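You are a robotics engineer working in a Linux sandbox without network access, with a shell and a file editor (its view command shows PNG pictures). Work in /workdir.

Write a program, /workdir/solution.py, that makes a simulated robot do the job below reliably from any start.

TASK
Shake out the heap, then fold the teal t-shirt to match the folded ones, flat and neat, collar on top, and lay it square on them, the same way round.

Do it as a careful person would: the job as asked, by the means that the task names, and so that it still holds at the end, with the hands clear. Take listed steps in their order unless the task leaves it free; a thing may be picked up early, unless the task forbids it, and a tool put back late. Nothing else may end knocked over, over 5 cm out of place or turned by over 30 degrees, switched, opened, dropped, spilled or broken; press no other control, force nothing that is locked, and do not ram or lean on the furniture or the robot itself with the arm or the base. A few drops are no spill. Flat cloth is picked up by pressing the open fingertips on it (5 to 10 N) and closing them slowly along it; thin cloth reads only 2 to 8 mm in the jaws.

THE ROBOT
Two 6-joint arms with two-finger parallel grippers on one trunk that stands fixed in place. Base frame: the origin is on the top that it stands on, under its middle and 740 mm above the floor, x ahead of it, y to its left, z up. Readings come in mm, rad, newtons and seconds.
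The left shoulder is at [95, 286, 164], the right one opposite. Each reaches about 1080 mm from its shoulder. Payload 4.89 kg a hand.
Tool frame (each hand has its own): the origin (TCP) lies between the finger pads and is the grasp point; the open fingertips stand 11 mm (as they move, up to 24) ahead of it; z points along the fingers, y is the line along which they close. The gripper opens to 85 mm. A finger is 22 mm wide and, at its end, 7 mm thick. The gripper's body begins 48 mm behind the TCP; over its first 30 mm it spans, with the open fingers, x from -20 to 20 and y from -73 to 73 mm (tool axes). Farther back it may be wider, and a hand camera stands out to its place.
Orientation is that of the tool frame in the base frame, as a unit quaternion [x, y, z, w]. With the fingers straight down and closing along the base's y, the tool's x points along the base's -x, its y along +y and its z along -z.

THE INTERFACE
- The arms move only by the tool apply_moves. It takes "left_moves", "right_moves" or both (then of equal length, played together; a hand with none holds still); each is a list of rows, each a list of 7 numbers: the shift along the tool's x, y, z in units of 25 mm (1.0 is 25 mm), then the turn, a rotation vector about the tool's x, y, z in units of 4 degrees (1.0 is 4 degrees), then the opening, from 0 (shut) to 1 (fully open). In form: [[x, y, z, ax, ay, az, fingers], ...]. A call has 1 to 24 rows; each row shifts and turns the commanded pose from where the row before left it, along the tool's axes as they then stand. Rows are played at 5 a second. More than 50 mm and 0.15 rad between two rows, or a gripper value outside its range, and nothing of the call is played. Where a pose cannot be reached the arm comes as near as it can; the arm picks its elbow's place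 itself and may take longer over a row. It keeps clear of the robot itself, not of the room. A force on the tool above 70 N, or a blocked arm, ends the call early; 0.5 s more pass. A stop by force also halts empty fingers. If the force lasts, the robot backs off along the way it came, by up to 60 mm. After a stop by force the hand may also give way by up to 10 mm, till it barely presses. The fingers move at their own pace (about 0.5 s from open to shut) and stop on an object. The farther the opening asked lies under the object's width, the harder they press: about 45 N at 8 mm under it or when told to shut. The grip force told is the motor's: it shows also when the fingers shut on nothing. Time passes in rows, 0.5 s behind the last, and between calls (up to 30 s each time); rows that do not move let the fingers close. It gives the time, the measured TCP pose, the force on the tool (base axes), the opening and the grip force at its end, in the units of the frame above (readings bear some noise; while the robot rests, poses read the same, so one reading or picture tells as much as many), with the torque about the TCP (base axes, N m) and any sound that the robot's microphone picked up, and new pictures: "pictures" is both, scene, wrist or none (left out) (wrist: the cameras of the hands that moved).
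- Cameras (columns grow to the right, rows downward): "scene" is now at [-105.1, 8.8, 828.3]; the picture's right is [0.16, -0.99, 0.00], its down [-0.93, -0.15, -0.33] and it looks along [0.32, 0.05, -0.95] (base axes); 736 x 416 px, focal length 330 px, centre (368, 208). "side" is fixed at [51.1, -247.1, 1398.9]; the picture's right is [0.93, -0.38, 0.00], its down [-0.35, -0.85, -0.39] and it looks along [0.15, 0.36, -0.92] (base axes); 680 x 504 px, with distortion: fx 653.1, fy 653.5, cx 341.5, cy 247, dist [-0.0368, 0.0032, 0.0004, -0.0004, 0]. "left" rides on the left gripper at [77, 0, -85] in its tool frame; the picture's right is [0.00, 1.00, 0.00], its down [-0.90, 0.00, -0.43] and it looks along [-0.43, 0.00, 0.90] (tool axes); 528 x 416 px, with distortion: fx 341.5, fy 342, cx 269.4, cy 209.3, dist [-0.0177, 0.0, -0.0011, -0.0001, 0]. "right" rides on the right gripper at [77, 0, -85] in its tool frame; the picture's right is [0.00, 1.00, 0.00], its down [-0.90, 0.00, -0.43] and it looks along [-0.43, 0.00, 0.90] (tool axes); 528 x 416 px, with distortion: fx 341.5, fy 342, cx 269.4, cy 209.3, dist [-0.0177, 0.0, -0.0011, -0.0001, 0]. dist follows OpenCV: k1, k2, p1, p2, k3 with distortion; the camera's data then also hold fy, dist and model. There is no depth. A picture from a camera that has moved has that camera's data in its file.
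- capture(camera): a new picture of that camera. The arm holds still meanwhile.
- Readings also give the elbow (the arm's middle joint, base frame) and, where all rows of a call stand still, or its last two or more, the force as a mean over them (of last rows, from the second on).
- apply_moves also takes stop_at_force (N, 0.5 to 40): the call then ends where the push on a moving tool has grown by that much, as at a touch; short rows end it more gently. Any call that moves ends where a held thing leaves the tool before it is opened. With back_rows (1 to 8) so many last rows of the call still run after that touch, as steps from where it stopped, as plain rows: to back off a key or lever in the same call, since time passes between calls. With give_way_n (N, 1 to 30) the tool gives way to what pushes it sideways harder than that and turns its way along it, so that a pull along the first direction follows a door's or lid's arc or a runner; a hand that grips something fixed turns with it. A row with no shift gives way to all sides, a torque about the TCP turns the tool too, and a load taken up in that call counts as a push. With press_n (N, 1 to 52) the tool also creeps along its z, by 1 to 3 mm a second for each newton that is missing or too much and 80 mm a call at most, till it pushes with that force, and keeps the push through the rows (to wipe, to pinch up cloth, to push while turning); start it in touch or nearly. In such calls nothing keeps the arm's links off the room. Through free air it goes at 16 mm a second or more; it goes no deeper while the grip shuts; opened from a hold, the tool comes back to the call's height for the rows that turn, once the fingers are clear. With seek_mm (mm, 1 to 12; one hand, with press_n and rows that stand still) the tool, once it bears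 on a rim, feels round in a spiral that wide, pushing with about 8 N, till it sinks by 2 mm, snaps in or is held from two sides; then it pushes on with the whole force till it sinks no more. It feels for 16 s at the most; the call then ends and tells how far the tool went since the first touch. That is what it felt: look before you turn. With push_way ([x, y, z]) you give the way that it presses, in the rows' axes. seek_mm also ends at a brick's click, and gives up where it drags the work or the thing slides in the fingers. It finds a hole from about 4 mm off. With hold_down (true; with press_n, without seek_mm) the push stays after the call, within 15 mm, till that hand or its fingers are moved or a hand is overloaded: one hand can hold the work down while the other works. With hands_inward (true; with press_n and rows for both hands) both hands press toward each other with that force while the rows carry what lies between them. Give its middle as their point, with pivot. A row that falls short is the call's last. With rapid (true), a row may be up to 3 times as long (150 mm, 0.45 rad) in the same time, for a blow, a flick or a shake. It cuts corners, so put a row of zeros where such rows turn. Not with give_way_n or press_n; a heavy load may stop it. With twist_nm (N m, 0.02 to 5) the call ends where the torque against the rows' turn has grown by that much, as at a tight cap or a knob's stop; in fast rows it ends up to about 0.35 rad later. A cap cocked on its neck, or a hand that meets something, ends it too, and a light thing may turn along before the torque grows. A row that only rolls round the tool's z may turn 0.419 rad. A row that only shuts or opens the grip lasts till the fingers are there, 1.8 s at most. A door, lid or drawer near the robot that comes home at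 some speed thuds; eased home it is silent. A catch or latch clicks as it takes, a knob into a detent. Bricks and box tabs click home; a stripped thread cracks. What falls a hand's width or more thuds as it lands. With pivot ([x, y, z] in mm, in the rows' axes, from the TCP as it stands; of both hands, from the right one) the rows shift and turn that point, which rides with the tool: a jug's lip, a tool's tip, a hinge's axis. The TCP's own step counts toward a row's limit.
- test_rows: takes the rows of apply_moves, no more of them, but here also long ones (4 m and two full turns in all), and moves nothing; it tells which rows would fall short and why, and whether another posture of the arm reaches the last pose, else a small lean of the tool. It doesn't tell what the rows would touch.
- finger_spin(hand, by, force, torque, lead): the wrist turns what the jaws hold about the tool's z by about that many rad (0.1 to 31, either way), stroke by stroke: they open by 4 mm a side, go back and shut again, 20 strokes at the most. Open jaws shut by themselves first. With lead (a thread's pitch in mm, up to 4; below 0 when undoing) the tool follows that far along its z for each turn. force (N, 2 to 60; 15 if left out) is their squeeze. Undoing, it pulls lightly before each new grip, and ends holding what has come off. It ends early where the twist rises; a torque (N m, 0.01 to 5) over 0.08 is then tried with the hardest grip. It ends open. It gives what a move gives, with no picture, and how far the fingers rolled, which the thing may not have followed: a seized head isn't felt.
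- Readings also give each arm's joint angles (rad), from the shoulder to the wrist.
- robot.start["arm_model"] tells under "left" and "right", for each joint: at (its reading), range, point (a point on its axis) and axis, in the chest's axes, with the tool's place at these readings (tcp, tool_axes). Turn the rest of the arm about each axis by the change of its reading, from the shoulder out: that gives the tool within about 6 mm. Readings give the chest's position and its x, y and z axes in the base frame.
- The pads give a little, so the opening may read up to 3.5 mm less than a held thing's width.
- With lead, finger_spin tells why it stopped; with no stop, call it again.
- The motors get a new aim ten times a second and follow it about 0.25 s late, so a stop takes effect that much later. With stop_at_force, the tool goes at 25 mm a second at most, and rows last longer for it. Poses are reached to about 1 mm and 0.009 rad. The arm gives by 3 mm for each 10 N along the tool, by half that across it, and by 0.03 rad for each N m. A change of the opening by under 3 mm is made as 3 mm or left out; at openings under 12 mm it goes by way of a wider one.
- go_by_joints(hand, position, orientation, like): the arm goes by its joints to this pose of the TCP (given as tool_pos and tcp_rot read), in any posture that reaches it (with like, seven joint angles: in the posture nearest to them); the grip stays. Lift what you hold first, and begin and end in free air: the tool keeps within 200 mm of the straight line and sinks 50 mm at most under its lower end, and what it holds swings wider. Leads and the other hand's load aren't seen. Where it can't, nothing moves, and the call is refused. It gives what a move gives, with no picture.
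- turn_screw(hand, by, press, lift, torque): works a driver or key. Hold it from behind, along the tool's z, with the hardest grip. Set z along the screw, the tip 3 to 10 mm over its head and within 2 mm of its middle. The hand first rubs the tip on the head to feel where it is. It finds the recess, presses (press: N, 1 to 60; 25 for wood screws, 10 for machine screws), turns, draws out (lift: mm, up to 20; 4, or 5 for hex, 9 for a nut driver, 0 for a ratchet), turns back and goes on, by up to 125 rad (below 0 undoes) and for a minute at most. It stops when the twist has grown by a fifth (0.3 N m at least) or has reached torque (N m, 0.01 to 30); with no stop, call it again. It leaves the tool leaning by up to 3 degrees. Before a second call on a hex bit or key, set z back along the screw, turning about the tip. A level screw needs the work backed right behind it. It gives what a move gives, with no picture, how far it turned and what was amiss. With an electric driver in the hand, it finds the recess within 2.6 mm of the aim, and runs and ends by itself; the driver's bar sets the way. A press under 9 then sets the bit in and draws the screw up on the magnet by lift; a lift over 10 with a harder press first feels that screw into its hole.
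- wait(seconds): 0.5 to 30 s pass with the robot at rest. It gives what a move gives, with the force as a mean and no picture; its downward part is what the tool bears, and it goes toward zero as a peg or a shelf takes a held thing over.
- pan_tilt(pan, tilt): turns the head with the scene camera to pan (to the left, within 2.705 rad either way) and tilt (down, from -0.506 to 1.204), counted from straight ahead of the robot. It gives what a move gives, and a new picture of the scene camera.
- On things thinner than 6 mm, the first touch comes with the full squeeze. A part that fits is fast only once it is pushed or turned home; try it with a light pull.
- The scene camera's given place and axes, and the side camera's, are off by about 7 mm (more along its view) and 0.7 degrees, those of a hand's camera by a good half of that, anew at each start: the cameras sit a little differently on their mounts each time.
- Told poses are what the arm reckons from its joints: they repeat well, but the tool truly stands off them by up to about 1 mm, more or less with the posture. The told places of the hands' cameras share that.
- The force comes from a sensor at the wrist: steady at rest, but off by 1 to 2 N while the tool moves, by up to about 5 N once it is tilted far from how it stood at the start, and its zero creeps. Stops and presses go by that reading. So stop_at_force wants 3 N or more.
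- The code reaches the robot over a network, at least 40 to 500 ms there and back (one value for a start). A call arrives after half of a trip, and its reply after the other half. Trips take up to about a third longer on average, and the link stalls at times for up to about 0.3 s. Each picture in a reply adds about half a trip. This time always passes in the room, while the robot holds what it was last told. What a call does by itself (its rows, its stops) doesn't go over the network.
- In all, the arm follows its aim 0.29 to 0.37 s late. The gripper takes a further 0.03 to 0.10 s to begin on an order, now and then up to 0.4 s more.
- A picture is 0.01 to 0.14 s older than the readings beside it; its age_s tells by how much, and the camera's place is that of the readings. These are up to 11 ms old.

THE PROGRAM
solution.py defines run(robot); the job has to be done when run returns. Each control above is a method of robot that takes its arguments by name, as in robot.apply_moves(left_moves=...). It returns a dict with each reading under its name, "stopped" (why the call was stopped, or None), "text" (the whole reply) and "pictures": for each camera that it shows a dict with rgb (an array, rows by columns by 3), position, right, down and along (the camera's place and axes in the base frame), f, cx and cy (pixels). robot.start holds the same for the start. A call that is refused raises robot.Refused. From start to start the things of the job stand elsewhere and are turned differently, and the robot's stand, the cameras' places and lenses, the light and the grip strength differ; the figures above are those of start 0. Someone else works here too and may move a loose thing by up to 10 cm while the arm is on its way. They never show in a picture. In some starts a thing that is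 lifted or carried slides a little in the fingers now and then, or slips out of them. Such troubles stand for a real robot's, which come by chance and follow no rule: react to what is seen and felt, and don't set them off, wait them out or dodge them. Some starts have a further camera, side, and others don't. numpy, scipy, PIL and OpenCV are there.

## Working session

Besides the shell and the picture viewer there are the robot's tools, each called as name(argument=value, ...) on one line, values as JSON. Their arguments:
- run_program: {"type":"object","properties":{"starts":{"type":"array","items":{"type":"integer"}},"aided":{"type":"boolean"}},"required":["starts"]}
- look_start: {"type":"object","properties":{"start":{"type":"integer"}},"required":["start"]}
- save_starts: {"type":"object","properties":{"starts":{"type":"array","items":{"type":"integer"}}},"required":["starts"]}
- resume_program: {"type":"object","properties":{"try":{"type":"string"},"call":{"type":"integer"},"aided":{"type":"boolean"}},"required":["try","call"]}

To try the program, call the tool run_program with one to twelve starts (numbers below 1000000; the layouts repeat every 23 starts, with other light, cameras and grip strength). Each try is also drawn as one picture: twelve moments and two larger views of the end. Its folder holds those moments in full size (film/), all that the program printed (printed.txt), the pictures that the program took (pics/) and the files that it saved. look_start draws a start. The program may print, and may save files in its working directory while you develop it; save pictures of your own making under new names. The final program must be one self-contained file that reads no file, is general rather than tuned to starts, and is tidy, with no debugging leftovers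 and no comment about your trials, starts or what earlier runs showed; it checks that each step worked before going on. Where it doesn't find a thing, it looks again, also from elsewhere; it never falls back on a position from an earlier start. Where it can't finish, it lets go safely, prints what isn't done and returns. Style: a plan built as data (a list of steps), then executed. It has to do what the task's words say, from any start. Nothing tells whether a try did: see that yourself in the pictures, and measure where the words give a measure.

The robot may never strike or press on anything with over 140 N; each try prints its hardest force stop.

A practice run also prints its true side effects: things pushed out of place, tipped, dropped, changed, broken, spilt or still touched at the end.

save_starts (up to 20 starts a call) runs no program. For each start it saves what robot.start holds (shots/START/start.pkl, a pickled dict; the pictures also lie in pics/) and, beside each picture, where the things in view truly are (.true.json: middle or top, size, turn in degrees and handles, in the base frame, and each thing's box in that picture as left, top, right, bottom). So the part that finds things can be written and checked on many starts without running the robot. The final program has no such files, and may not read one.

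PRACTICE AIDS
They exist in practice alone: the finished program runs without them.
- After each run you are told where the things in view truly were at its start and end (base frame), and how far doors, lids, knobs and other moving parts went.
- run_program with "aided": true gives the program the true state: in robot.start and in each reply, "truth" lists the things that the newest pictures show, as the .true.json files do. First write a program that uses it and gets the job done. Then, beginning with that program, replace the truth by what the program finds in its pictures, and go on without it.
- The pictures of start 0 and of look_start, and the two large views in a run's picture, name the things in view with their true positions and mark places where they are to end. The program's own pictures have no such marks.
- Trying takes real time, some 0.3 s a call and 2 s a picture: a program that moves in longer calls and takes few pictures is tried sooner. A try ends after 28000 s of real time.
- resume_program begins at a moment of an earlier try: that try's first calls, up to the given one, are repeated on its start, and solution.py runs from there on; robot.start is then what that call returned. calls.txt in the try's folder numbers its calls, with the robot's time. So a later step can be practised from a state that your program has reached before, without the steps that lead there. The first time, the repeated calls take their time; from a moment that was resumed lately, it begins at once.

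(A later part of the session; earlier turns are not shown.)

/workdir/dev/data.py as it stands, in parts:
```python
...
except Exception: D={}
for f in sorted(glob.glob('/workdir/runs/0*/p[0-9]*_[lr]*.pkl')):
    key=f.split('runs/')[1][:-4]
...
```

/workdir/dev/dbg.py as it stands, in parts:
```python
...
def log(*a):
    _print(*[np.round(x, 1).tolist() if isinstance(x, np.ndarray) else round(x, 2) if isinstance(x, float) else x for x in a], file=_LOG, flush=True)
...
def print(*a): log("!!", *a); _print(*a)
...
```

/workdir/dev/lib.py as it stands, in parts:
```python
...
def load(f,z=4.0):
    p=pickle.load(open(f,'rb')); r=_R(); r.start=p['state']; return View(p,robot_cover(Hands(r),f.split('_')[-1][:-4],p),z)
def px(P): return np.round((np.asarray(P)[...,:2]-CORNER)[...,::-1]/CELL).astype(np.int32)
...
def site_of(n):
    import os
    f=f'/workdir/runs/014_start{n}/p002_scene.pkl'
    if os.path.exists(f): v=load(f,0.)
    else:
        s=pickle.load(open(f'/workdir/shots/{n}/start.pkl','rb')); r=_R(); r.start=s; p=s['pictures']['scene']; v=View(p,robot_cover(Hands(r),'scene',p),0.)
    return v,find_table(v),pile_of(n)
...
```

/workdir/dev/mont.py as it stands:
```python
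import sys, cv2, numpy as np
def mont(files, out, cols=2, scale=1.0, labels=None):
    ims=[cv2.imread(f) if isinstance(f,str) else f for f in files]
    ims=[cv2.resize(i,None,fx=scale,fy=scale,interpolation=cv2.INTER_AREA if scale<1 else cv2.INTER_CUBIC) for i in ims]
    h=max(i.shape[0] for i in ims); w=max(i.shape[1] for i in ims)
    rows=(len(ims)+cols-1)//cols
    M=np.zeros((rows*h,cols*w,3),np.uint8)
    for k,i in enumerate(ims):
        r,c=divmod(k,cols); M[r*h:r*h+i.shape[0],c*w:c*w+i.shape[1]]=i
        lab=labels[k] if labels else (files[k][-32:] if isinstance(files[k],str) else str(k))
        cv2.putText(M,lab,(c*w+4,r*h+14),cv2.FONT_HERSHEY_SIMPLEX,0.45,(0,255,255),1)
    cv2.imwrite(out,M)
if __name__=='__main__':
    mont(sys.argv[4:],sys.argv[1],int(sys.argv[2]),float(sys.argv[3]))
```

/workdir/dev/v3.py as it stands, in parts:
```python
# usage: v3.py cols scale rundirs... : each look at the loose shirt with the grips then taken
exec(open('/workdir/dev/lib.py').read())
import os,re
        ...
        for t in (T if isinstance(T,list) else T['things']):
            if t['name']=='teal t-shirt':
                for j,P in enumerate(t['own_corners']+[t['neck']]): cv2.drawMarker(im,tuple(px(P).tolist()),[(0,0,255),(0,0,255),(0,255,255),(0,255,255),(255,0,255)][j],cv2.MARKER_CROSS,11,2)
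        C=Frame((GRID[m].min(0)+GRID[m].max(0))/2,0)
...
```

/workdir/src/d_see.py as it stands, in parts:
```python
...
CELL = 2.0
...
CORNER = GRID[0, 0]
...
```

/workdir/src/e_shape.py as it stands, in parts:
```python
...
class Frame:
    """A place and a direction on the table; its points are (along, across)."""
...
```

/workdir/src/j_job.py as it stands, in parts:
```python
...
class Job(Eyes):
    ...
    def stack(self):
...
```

View /workdir/dev/a.png

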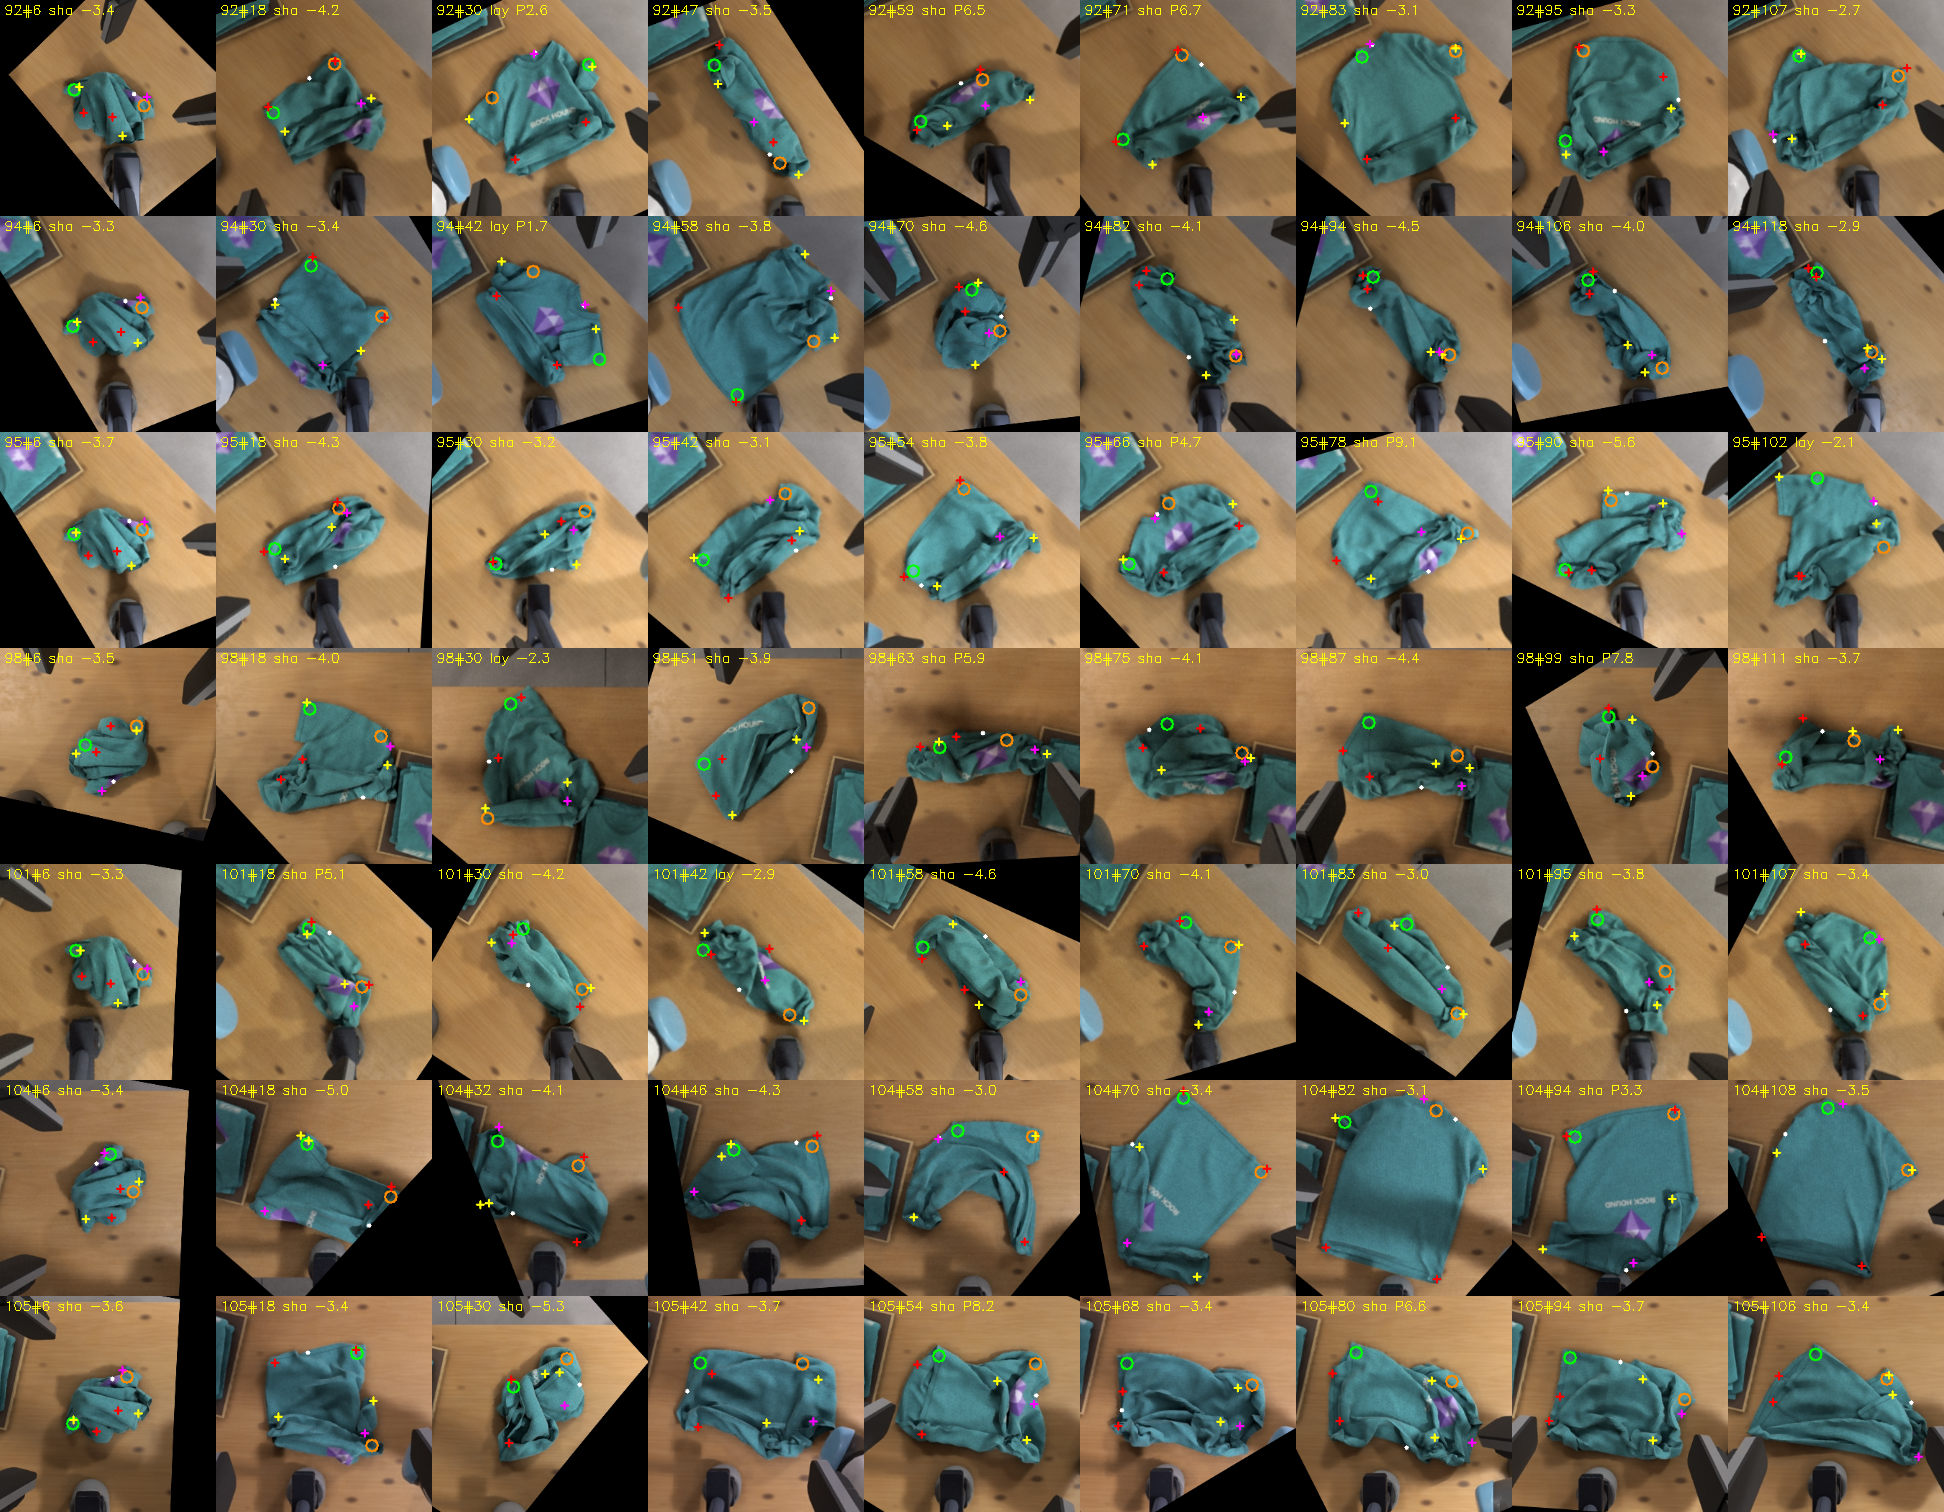

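```bash
cd /workdir; ls runs | tr '\n' ' '; ls dev/old1; sed -n '/def shake_out/,/def lay_flat/p' dev/old1/j_job.py | head -120
```

```text
003_start11 004_start11 004_start17 004_start6 005_start11 005_start12 005_start14 005_start16 005_start18 005_start20 005_start21 005_start4 006_start11 006_start12 006_start14 006_start18 006_start4 007_start11 007_start12 007_start14 007_start18 007_start4 008_start11 008_start12 008_start14 008_start18 008_start20 008_start4 009_start11 009_start12 009_start14 009_start18 009_start20 009_start27 009_start34 009_start35 009_start37 009_start4 009_start41 009_start43 010_start37 011_start20 012_start11 012_start12 012_start14 012_start20 012_start34 012_start35 012_start37 012_start4 012_start43 012_start57 012_start58 012_start60 013_start11 013_start12 013_start14 013_start16 013_start18 013_start20 014_start0 014_start1 014_start10 014_start15 014_start17 014_start18 014_start19 014_start2 014_start22 014_start5 014_start6 014_start7 015_start0 015_start1 015_start11 015_start12 015_start13 015_start18 015_start19 015_start2 015_start3 015_start4 015_start6 015_start7 016_start69 016_start70 016_start71 016_start73 016_start74 016_start75 016_start76 016_start78 016_start80 016_start81 016_start83 016_start85 017_start101 017_start103 017_start104 017_start105 017_start106 017_start92 017_start93 017_start94 017_start95 017_start96 017_start97 017_start98 a_kin.py
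b_move.py
c_hold.py
d_see.py
e_shape.py
g_site.py
h_cloth.py
i_ways.py
j_job.py
j_job_prev.py
    def shake_out(self):
        """Takes the shirt by its shoulders, shakes it and lays it face down."""
        sight = self.see(self.lane(resampled(np.vstack([LANE_EDGE, LANE_EDGE[:1]]), 70) * 1.15))
        printed = find_print(sight.view, sight.cloth)
        neck, sureness = find_neck(sight.line, printed) if printed else (0, -1.0)
        if sureness < -0.5:
            self.pick_corners(sight)
            raise Spoilt("the shoulders do not show")
        self.lay_by_shoulders(sight, neck, -1, SHOULDER_ARC)

    def lay_by_shoulders(self, sight, neck, sense, arc):
        for arc in (arc, arc - 18, arc - 36):
            spots = [(neck + side * sense * int(arc / CELL)) % len(sight.line) for side in (1, -1)]
            grips = [sight.line[spot] + 8 * perp(sight.tangent(spot)) for spot in spots]
            if all(self.site.takes_pinch(grip, perp(sight.tangent(spot)), PINCH_OPENING) for grip, spot in zip(grips, spots)):
                half_span = min(0.94 * arc, norm(grips[0] - grips[1]) / 2 + 8)
                ways, turns, hands = shoulder_ways(self.site, grips, [bearing(sight.tangent(spot)) for spot in spots], self.bed, half_span)
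                _, poses = self.site.plan(ways, turns, hands)
                if poses:
                    break
        else:
            self.pick_corners(sight)
            raise Spoilt("the shoulders cannot be taken")
        poses = self.pinch(poses)
        self.go({hand: stops[:-BED_STATIONS] for hand, stops in poses.items()}, speed=350)
        self.check_hold(HANDS)
        self.shake(HANDS, at(90 * self.bed.axes[0], 30))
        self.shift({hand: at(36 * SIDE[hand] * self.bed.axes[1], 0) for hand in HANDS}, stop_at_force=3, speed=40)
        self.check_hold(HANDS)
        half_span = norm(self.tip("left") - self.tip("right")) / 2 - 3
        laid = {}
        for hand, way in zip(HANDS, ways):
            planned = way[-BED_STATIONS:]
            actual = bed_way(self.site, self.bed, SIDE[hand], 0.0, half_span)
            laid[hand] = [(place + new[0] - old[0], axes) for (place, axes), new, old in zip(poses[hand][-BED_STATIONS:], actual, planned)]
        self.put(laid, 240)
        self.shirt = self.bed

    def borne(self, points):
        return points[sample(self.site.free, self.shirt(points)) > 8]

    def see_shirt(self, shape, height=4.0):
        points = self.shirt(resampled(np.vstack([shape, shape[:1]]), 70))
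        return self.see(points[sample(self.site.table, points) > -40], height)

    def check_flat(self):
        sight = self.see_shirt(EDGE * 1.06)
        for _ in range(2):
            model = self.borne(np.vstack([BODY, HEM, SHOULDERS]))
            self.shirt, misses = fit_edge(sight.depth, model, self.shirt, 10.0)
        if np.percentile(np.abs(misses), 85) > 22 or sight.ink() > 300:
            raise Spoilt("the shirt does not lie flat")

    def loose_grips(self, sight, side):
        """For the upper and the lower part of one side, where it sticks out beyond its fold: places to take it, best first."""
        local, found = self.shirt.local(sight.line) * [1, side], []
        for region, slant in ((local[:, 0] > -70, 0.15), (local[:, 0] <= -70, -0.25)):
            score, grips = np.where(region & (local[:, 1] > STICKS_OUT), local @ [slant, 1], -np.inf), []
            while np.isfinite(score.max()) and len(grips) < 4:
                point = sight.line[np.argmax(score)]
                grip = sight.grip_at(point)
                if self.site.takes_pinch(grip, self.shirt.axes[1], PINCH_OPENING):
                    grips.append(self.shirt.local(grip) * [1, side])
                score = np.where(norm(sight.line - point) < 25, -np.inf, score)
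            if grips:
                found.append(grips)
        return found

    def fold_side(self, side):
        for attempt in range(3):
            found = self.loose_grips(self.see_shirt(EDGE * [1.06, 0.9], 8.0), side)
            if not found:
                return
            pairs = sorted(itertools.product(*map(enumerate, found)), key=lambda pair: sum(rank for rank, _ in pair))
            options = [[grip for _, grip in pair] for pair in pairs[:6]] + [[grip] for grips in found for grip in grips[:2]]
            plans = (self.site.plan(*side_ways(self.shirt, side, grips))[1] for grips in options)
            self.put(self.pinch(next((poses for poses in plans if poses), None)), 140)

    def fold_half(self):
        sight = self.see_shirt(CORNERS * [250, 130], 8.0)
        local = self.shirt.local(sight.line)
        lower = local[(local[:, 0] > -215) & (local[:, 0] < -150)]
        hems = [local[(abs(local[:, 1] - across) < 12) & (local[:, 0] < 0)] for across in (lower[:, 1].max() - 22, lower[:, 1].min() + 22)]
        if not len(lower) or not all(map(len, hems)):
            raise Spoilt("the hem is not where it should be")
        grips = np.array([hem.mean(0) + [9, 0] for hem in hems])
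        back = overhang(self.site, self.shirt)
        top = 234.0 if back else local[:, 0].max()
        poses = self.pinch(self.site.plan(*half_ways(self.shirt, grips, top, back))[1])
        if back:
            self.go({hand: stops[:1] for hand, stops in poses.items()}, speed=120)
            for hand in HANDS:
                self.view(hand)
            self.head_view((300, 0, 0))
            poses = {hand: stops[1:] for hand, stops in poses.items()}
        self.put(poses, 160)
        self.shirt = Frame(self.shirt([-back, 0]), self.shirt.angle)

    def stack(self):
        self.site = Site(self.site.table, self.measure_pile([self.site.pile.origin]))
        self.keep_off = self.site.pile_rods
        sight = self.see_shirt(CORNERS * [150, 140] + [117, 0], 14.0)
        middle, misses = fit_edge(sight.depth, rim(np.array([117.0, 107.0]), 10), Frame(self.shirt([117, 0]), self.shirt.angle))
        local = middle.local(sight.line)
        fold, top = (np.median(local[(abs(local[:, 1]) < 80) & (end * local[:, 0] > 0), 0]) for end in (-1, 1))
        ways, turns = stack_ways(Frame(middle([fold, 0]), middle.angle), Frame(self.site.pile([119, 0]), self.site.pile.angle), 238)
        poses = self.pinch(self.site.plan(ways, turns)[1], STACK_OPENING)
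        self.go({hand: stops[:-5] for hand, stops in poses.items()}, speed=180)
        self.put({hand: stops[-5:] for hand, stops in poses.items()}, 120)

    def check_stack(self):
        view = self.look(self.site.pile(rim(PILE_HALF + 45, 60)), PILE_TOP + 15)

    def clear(self):
        self.travel(REST, opening=dict.fromkeys(HANDS, 1.0))


Step = collections.namedtuple("Step", "name action tries back")
PLAN = [
    Step("survey the table", Job.survey, 3, "survey the table"),
```

```bash
cd /workdir; export OMP_NUM_THREADS=1; cat > dev/v4.py <<'E'
# usage: v4.py cols scale rundirs... : all wrist views laid flat with truth marks
exec(open('/workdir/dev/lib.py').read())
import os,re
cols,scale=int(sys.argv[1]),float(sys.argv[2]); ims=[];labs=[]; HALF=int(os.environ.get('HALF',330)); SKIP=int(os.environ.get('SKIP',0))
for pat in sys.argv[3:]:
  for d in sorted(glob.glob('/workdir/runs/'+pat),key=lambda d:(d.split('start')[0],int(d.split('start')[1]))):
    k=0
    for f in sorted(glob.glob(d+'/p[0-9]*_[lr]*.pkl')):
        p=pickle.load(open(f,'rb'))
        if any('pile' in n for n in p.get('names',[])): continue
        T=p['state'].get('truth') or []; t=[t for t in (T if isinstance(T,list) else T['things']) if t['name']=='teal t-shirt']
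        if not t: continue
        k+=1
        if k<=SKIP or k>SKIP+cols: continue
        t=t[0]; v=load(f,4.); im=v.rgb[...,::-1].copy()
        for j,P in enumerate(t['own_corners']+[t['neck']]): cv2.drawMarker(im,tuple(px(P).tolist()),[(0,0,255),(0,0,255),(0,255,255),(0,255,255),(255,0,255)][j],cv2.MARKER_CROSS,11,2)
        C=Frame(t['centre'],0); a=np.arange(HALF,-HALF,-2/scale); c=((C(np.stack(np.meshgrid(a,a,indexing='ij'),-1))-CORNER)/CELL).astype(np.float32)
        ims.append(cv2.remap(im,c[...,1],c[...,0],cv2.INTER_AREA)); labs.append(d.split('runs/')[1].replace('_start',' ')+'#'+os.path.basename(f)[1:4]+' '+(p.get('names') or [''])[-1][:8])
    while len(ims)%cols: ims.append(np.zeros((9,9,3),np.uint8)); labs.append('')
mont(ims,'/workdir/dev/a.png',cols,1,labs)
E
python3 dev/v4.py 10 0.55 '015_start*' 2>&1 | tail -3; python3 -c "
import cv2; print(cv2.imread('/workdir/dev/a.png').shape)"
```

```text
(2184, 1820, 3)
```

View /workdir/dev/a.png

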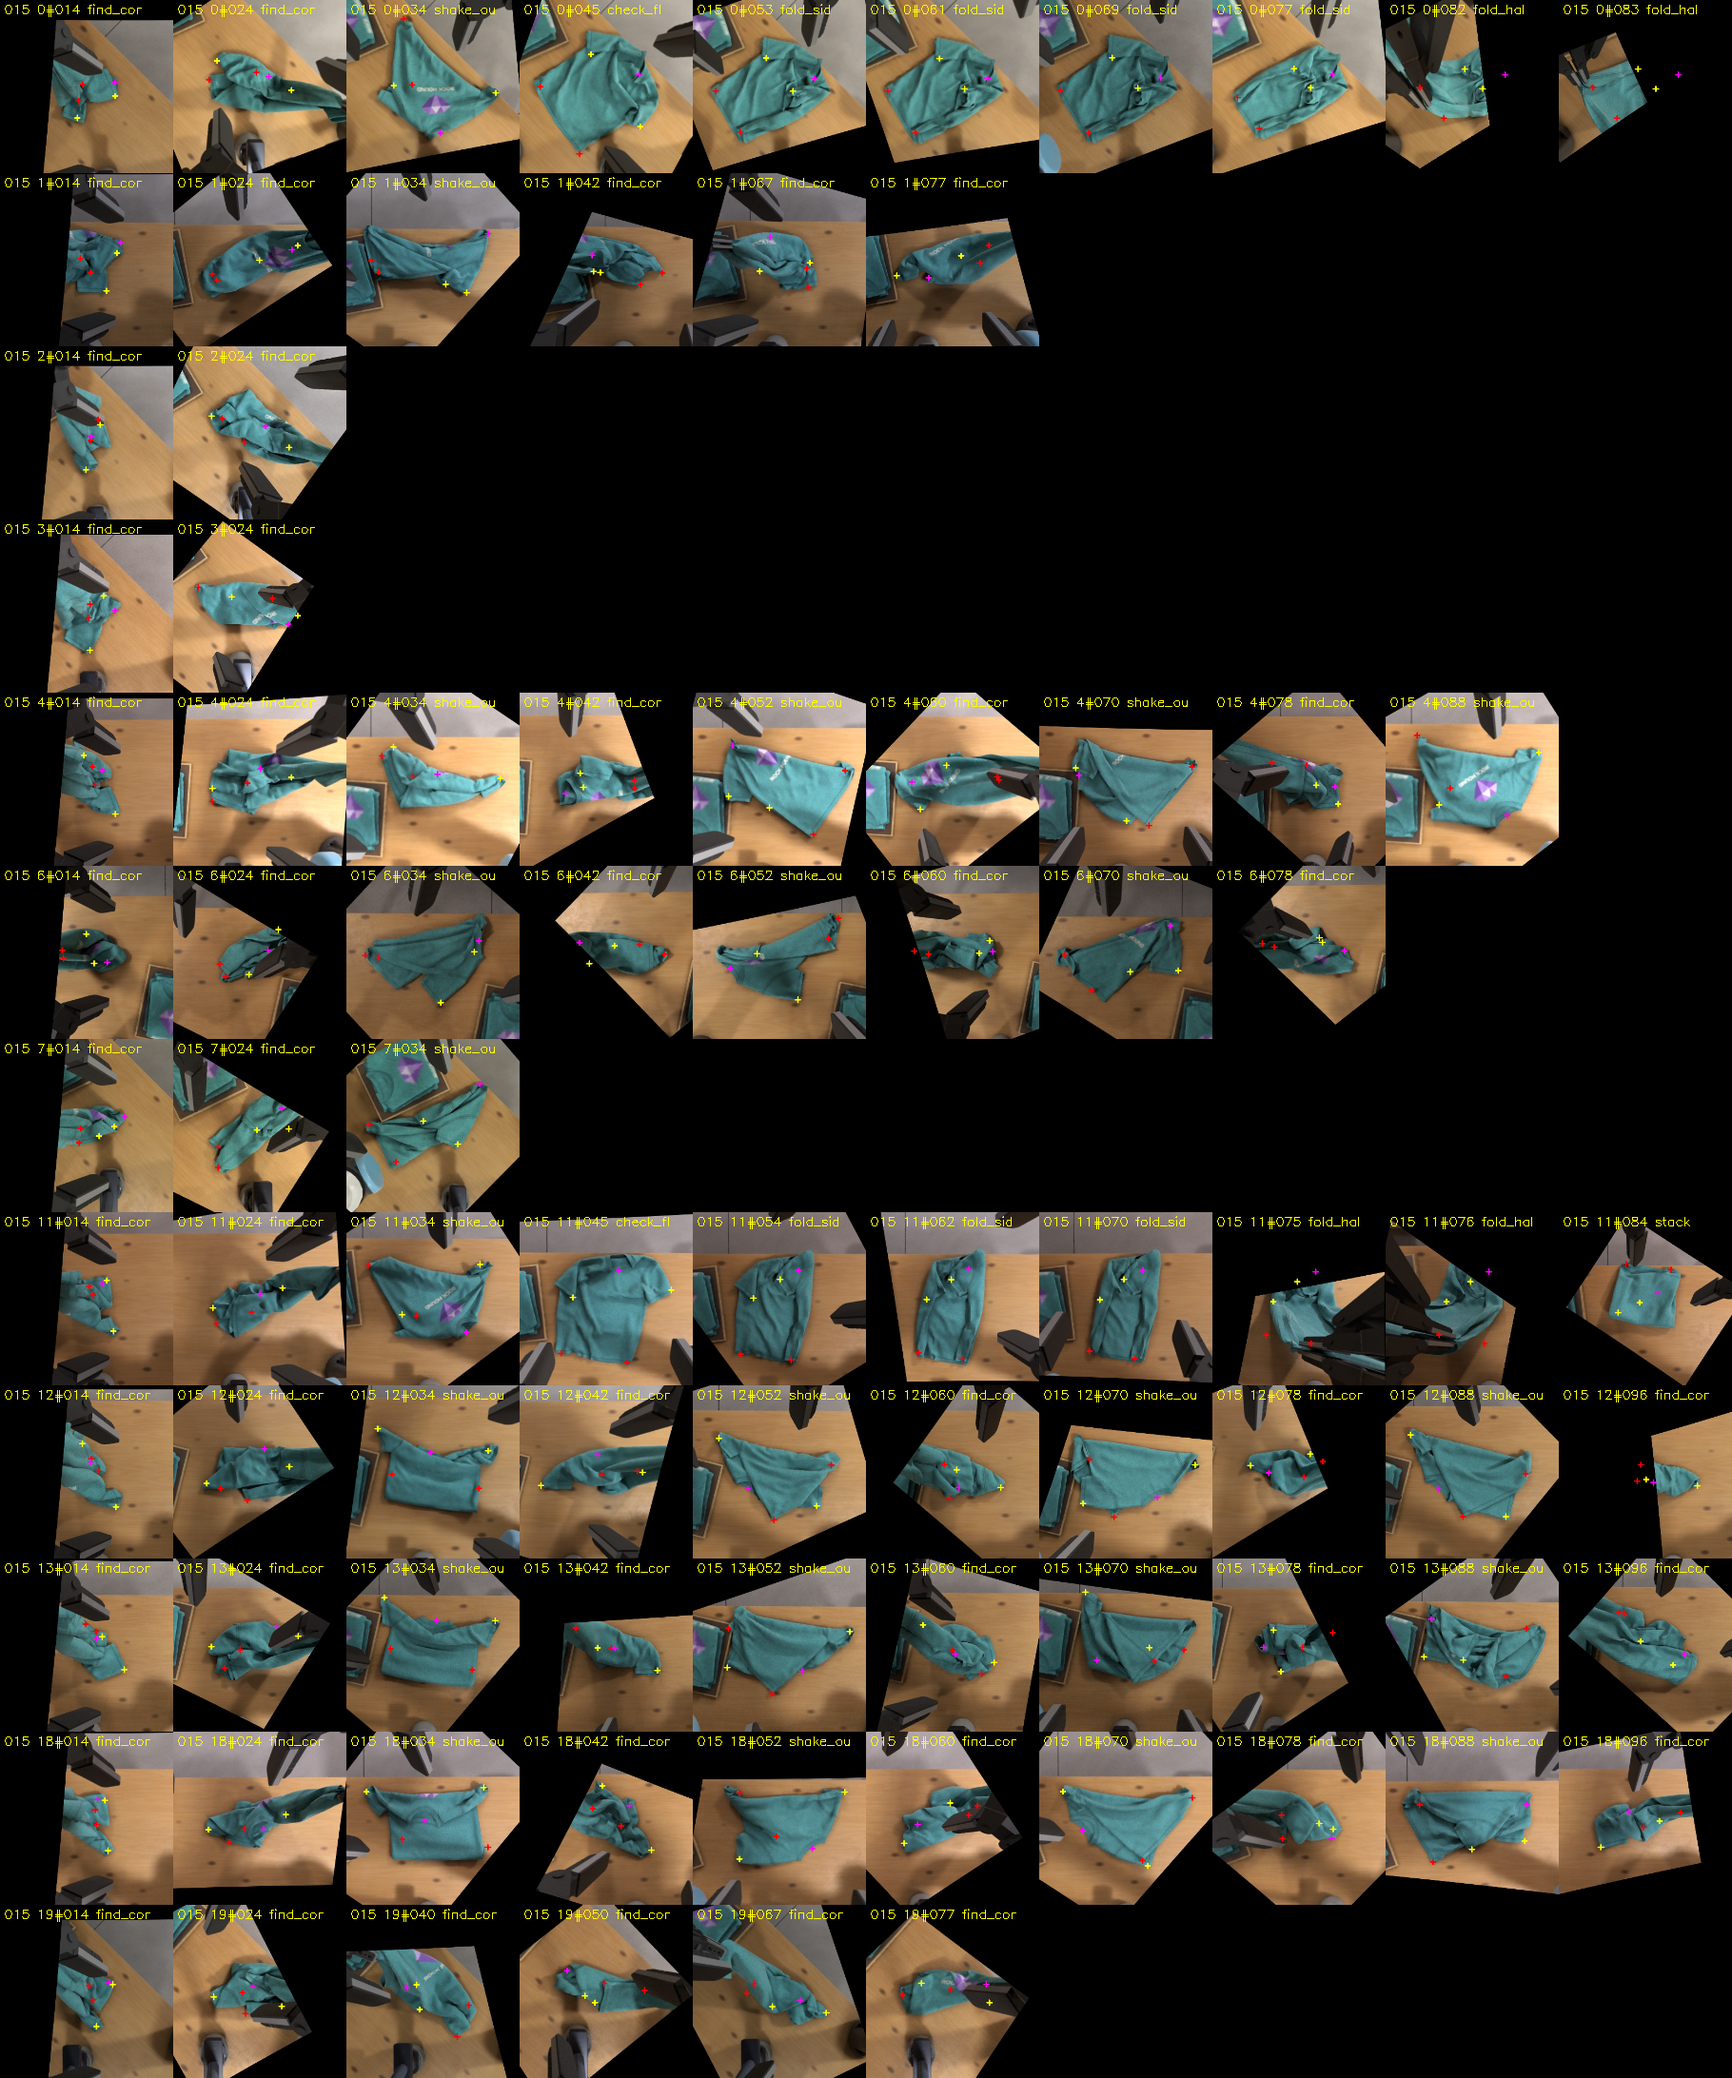

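```bash
cd /workdir; sed -n '/def survey/,/def shake_out/p' dev/old1/j_job.py | sed -n '10,140p'; sed -n '/^PLAN/,/^]/p' dev/old1/j_job.py
```

```text
        if self.lane is None or self.bed is None:
            raise Trouble("no place on the table is fit for folding")

    def take_hold(self):
        """Takes a corner that an earlier step has picked out, or else the middle of the heap."""
        corners, self.corners = self.corners, []
        plans = [self.site.plan([[(at(point, z), yaw, (0, 0)) for z in (6, 200)]], [TURNS_ROUND], (hand,))
                 for hand, point, yaw in corners if self.site.takes_pinch(point, perp(heading(yaw)), PINCH_OPENING)]
        poses = next((poses for _, poses in plans if poses), None)
        self.at_corner = poses is not None
        poses = self.pinch(poses) if poses else self.grab_heap()
        self.holder, = poses
        self.go(poses, speed=400)

    def grab_heap(self):
        self.travel(ASIDE, opening=dict.fromkeys(HANDS, 1.0))
        view = self.head_view((300, 0, 0), 20.0)
        heap = self.cloth_in(view, self.lane.origin)
        depth = np.minimum(depth_in(heap), self.site.free)
        spots = GRID[depth >= min(35.0, 0.7 * depth.max())]
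        order = np.argsort(norm(spots - GRID[heap].mean(0) - min(self.grabs, 2) * 30 * self.dice.normal(size=2)))
        self.grabs += 1
        for spot in spots[order[(np.linspace(0, 1, 12) ** 2 * (len(order) - 1)).astype(int)]]:
            for hand in HANDS:
                _, poses = self.site.plan([[(at(spot, z), -0.8 * SIDE[hand], (0, 0)) for z in (38, 200)]], [TURNS_ROUND], (hand,))
                if poses:
                    self.approach(poses, PINCH_OPENING - 4)
                    self.grip({hand: 0.0})
                    if self.holds(hand):
                        return {hand: poses[hand][1:]}
                    self.grip({hand: PINCH_OPENING / 85})
                    self.send({hand: [[0] * 6 + [PINCH_OPENING / 85]] * 2 + [[0] * 7]}, press_n=PINCH_FORCE)
                    self.check_hold(poses)
                    return {hand: poses[hand][1:]}
        raise Trouble("the arms cannot reach the shirt")

    def take_far_tip(self):
        """Lets the shirt hang from the holding hand and pinches its lowest tip with the other."""
        holder, free = self.holder, OTHER[self.holder]
        way, landing = trail_way(self.lane, holder, -0.8 * SIDE[holder], 500 if self.at_corner else 400)
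        poses = self.plan_held({holder: way}, TURNS_ROUND)[holder]
        self.go({holder: poses[:2]}, speed=450, rest=3)
        self.go({holder: poses[2:]})
        self.check_hold([holder])
        top = self.tip(holder)
        toward = unit(top[:2] - landing)
        keep_off = joined(self.keep_off, (top[None], at(top[:2] - 60 * toward, 40)[None], np.array([45.0])))
        for _ in range(2):
            view = self.look(landing - 20 * toward + rim(np.array([130, 130]), 65), hands=(free,), keep_off=keep_off)
            sight = Sight(view, self.cloth_in(view, landing))
            offsets = sight.line - top[:2]
            clear = sample(depth_in(view.seen), sight.line) > 10
            score = np.where(clear & (offsets @ toward < -50), norm(offsets) + 25 * bends(sight.line, 24.0), -np.inf)
            for _ in range(3):
                tip = sight.line[np.argmax(score)]
                grip, yaw = sight.grip_at(tip), bearing(top[:2] - tip) + np.pi / 2
                turns = [turn for turn in TURNS_ROUND if self.site.takes_pinch(grip, perp(heading(yaw + turn)), PINCH_OPENING)]
                if turns and np.isfinite(score.max()):
                    _, poses = self.site.plan([[(at(grip, z), yaw, (0, 0)) for z in (6, 130)]], [turns], (free,), self.postures())
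                    if poses:
                        return self.pinch(poses, others={}, keep_off=keep_off)
                score = np.where(norm(sight.line - tip) < 30, -np.inf, score)
        raise Trouble("no tip of the shirt can be taken")

    def find_corners(self):
        """Goes from tip to tip until the hands hold two opposite corners."""
        if not self.at_corner:
            lift = self.take_far_tip()
            self.grip({self.holder: 1.0})
            self.go(lift, speed=300)
            self.travel({self.holder: ASIDE[self.holder]})
            self.holder, self.at_corner = OTHER[self.holder], True
        self.go(self.take_far_tip(), speed=300)

    def lay_open(self):
        ways = {hand: opening_way(self.lane, SIDE[hand], self.yaw(hand)) for hand in HANDS}
        poses = self.plan_held(ways, TURNS_ROUND)
        self.go({hand: stops[:1] for hand, stops in poses.items()}, speed=350)
        self.put({hand: stops[1:] for hand, stops in poses.items()}, 240)

    def pick_corners(self, sight):
        """Picks out corners from which the shirt will hang with its front the right way."""
        local = self.lane.local(sight.line)
        near = local[local[:, 0] < local[:, 0].min() + 60]
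        if np.ptp(near[:, 1]) > 290 and np.ptp(local[:, 0]) > 270:
            crossed, way = sight.ink() > 300, -1
        else:
            crossed, way = area(sight.view.purple & sight.cloth) < 1500, 1
        points = {side: sight.line[np.argmax(local @ [way, side])] for side in (1, -1)}
        neck = sight.line[find_neck(sight.line)[0]]
        self.corners = [(hand, sight.grip_at(points[side]), self.lane.angle)
                        for side in sorted(points, key=lambda side: -norm(points[side] - neck))
                        for hand in HANDS if (SIDE[hand] != side) == crossed]

    def shake_out(self):
PLAN = [
    Step("survey the table", Job.survey, 3, "survey the table"),
    Step("take hold of the shirt", Job.take_hold, 3, "survey the table"),
    Step("find two corners", Job.find_corners, 1, "take hold of the shirt"),
    Step("lay it half open", Job.lay_open, 1, "take hold of the shirt"),
    Step("shake it out and lay it face down", Job.shake_out, 2, "take hold of the shirt"),
    Step("check that it lies flat", Job.check_flat, 2, "take hold of the shirt"),
    Step("fold the right side in", lambda job: job.fold_side(-1), 3, "take hold of the shirt"),
    Step("fold the left side in", lambda job: job.fold_side(1), 3, "take hold of the shirt"),
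    Step("fold it in half", Job.fold_half, 3, "take hold of the shirt"),
    Step("lay it on the pile", Job.stack, 3, "take hold of the shirt"),
    Step("check it on the pile", Job.check_stack, 3, "take hold of the shirt"),
]
```

```bash
cd /workdir; which gcc cc g++ clang tcc rustc go; python3 -c "import numba" ; python3 -c "import torch"; python3 -c "import sklearn"; python3 -c "import mujoco"; nproc; free -g | head -2; python3 - <<'E'
import re,glob,collections,numpy as np
W=collections.defaultdict(list)
for f in glob.glob('/workdir/runs/01[67]_start*/log.txt'):
    for l in open(f):
        m=re.match(r'#(\d+) t=([\d.]+) real=\d+ cpu=\d+ (\w*) (pinch\S*)(.*)',l)
        if m:
            for h,z,w in re.findall(r'\| (\w) \[-?\d+, -?\d+, (-?\d+)\] F\[.*?\] w([\d.]+)',m[5]):
                if float(w)<25 and int(z)<60: W[f.split('runs/')[1][:3],m[4].split('<')[-1]].append(float(w))
for k in sorted(W): print(k,len(W[k]),np.histogram(W[k],[0,.5,1.5,2.5,3.5,4.5,5.5,6.5,7.5,9,12,25])[0])
E
grep -E 'pinch<.* w[0-9]\.|hang [0-9]' runs/017_start105/log.txt | cut -c1-160 | head -30
```

```text
2
               total        used        free      shared  buff/cache   available
Mem:               3           0           3           0           0           3
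('016', 'fold_half') 10 [0 1 1 5 2 0 1 0 0 0 0]
('016', 'fold_side') 23 [ 0  0  4 15  4  0  0  0  0  0  0]
('016', 'lay_flat') 31 [ 0  0 10 15  5  1  0  0  0  0  0]
('016', 'shake_out') 154 [ 5  1 44 63 33  4  2  1  1  0  0]
('016', 'stack') 6 [1 0 0 1 2 1 0 0 1 0 0]
('017', 'fold_half') 12 [0 0 0 2 9 1 0 0 0 0 0]
('017', 'fold_side') 24 [ 0  0  0 11 11  2  0  0  0  0  0]
('017', 'lay_flat') 48 [ 0  0  6 27  8  4  2  1  0  0  0]
('017', 'shake_out') 230 [ 0  0  2 29 73 69 25 18 14  0  0]
('017', 'stack') 14 [1 2 3 0 4 1 2 0 1 0 0]
#9 t=35.4 real=227 cpu=18  pinch<take<shake_out | l [203, 50, 6] F[0.9, 0.2, 7.6] w4.8 | r [334, -101, 10] F[-2.4, -0.2, 7.0] w5.1
     hang 126
#21 t=66.2 real=558 cpu=19  pinch<take<shake_out | l [362, -130, 5] F[-1.4, 1.4, 7.5] w6.1 | r [106, -172, 8] F[-1.2, 0.1, 7.1] w8.0
#33 t=97.0 real=825 cpu=21  pinch<take<shake_out | l [367, -12, 7] F[-1.0, 0.9, 6.5] w2.9 | r [446, -160, 9] F[0.3, 2.3, 7.4] w8.4
     hang 197
#45 t=129.1 real=1102 cpu=21  pinch<take<shake_out | l [326, 72, 4] F[-1.4, 1.1, 6.7] w4.8 | r [323, -211, 6] F[-1.7, -0.5, 6.8] w4.8
     hang 163
#59 t=156.8 real=1324 cpu=22  pinch<take<shake_out | l [354, 47, 4] F[-1.8, 1.2, 7.9] w4.4 | r [331, -220, 6] F[-0.8, 1.9, 7.0] w4.0
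     hang 179
#71 t=185.6 real=1579 cpu=23  pinch<take<shake_out | l [337, 113, 4] F[1.2, 0.3, 6.1] w4.4 | r [276, -235, 6] F[-1.5, 0.4, 7.2] w5.1
     hang 203
#85 t=217.7 real=1834 cpu=25  pinch<take<shake_out | l [374, 70, 5] F[-1.5, -0.9, 6.1] w5.1 | r [294, -195, 5] F[-1.2, 1.4, 6.8] w5.1
     hang 174
#97 t=243.7 real=2022 cpu=26  pinch<take<shake_out | l [351, 82, 4] F[-2.1, 1.6, 8.6] w3.2 | r [236, -236, 6] F[0.6, 1.6, 7.0] w4.0
     hang 220
#111 t=277.9 real=2251 cpu=27  pinch<take<shake_out | l [345, 38, 4] F[-1.9, -0.5, 7.8] w3.2 | r [275, -159, 4] F[-1.4, -2.1, 11.6] w4.8
     hang 204
#123 t=306.6 real=2475 cpu=28  pinch<take<shake_out | l [390, -16, 4] F[-0.9, 1.4, 7.9] w3.2 | r [238, -210, 6] F[-1.6, 0.2, 7.2] w4.4
     hang 161
#137 t=339.1 real=2675 cpu=29  pinch<take<shake_out | l [365, 70, 5] F[-1.2, -1.5, 7.1] w4.8 | r [403, -184, 4] F[0.6, -0.3, 5.9] w4.0
     hang 151
#149 t=367.9 real=2827 cpu=30  pinch<take<shake_out | l [502, -26, 4] F[-0.9, -0.4, 6.8] w4.4 | r [344, -214, 7] F[1.2, 1.8, 6.0] w7.2
     hang 136
#161 t=397.1 real=3012 cpu=31  pinch<take<shake_out | l [293, 83, 6] F[-1.9, 0.8, 7.4] w6.8 | r [437, -118, 4] F[-1.6, -0.7, 6.2] w4.8
     hang 149
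#173 t=425.6 real=3214 cpu=32  pinch<take<lay_flat | l [204, 167, 6] F[0.4, -1.3, 6.2] w2.5 | r [371, -30, 7] F[-1.1, 0.1, 7.8] w5.1
     hang 169
#185 t=455.9 real=3392 cpu=33  pinch<take<shake_out | l [420, 59, 4] F[-2.0, 1.4, 7.9] w4.8 | r [158, -40, 4] F[1.4, 0.6, 5.8] w4.8
     hang 161
#197 t=483.9 real=3544 cpu=34  pinch<take<shake_out | l [468, 1, 5] F[-1.7, -0.5, 5.9] w5.1 | r [288, -238, 5] F[0.4, 1.5, 6.3] w3.2which: no gcc in (/usr/local/sbin:/usr/local/bin:/usr/sbin:/usr/bin:/sbin:/bin)
which: no cc in (/usr/local/sbin:/usr/local/bin:/usr/sbin:/usr/bin:/sbin:/bin)
which: no g++ in (/usr/local/sbin:/usr/local/bin:/usr/sbin:/usr/bin:/sbin:/bin)
which: no clang in (/usr/local/sbin:/usr/local/bin:/usr/sbin:/usr/bin:/sbin:/bin)
which: no tcc in (/usr/local/sbin:/usr/local/bin:/usr/sbin:/usr/bin:/sbin:/bin)
which: no rustc in (/usr/local/sbin:/usr/local/bin:/usr/sbin:/usr/bin:/sbin:/bin)
which: no go in (/usr/local/sbin:/usr/local/bin:/usr/sbin:/usr/bin:/sbin:/bin)
Traceback (most recent call last):
  File "<string>", line 1, in <module>
    import numba
ModuleNotFoundError: No module named 'numba'
Traceback (most recent call last):
  File "<string>", line 1, in <module>
    import torch
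ModuleNotFoundError: No module named 'torch'
Traceback (most recent call last):
  File "<string>", line 1, in <module>
    import sklearn
ModuleNotFoundError: No module named 'sklearn'
```

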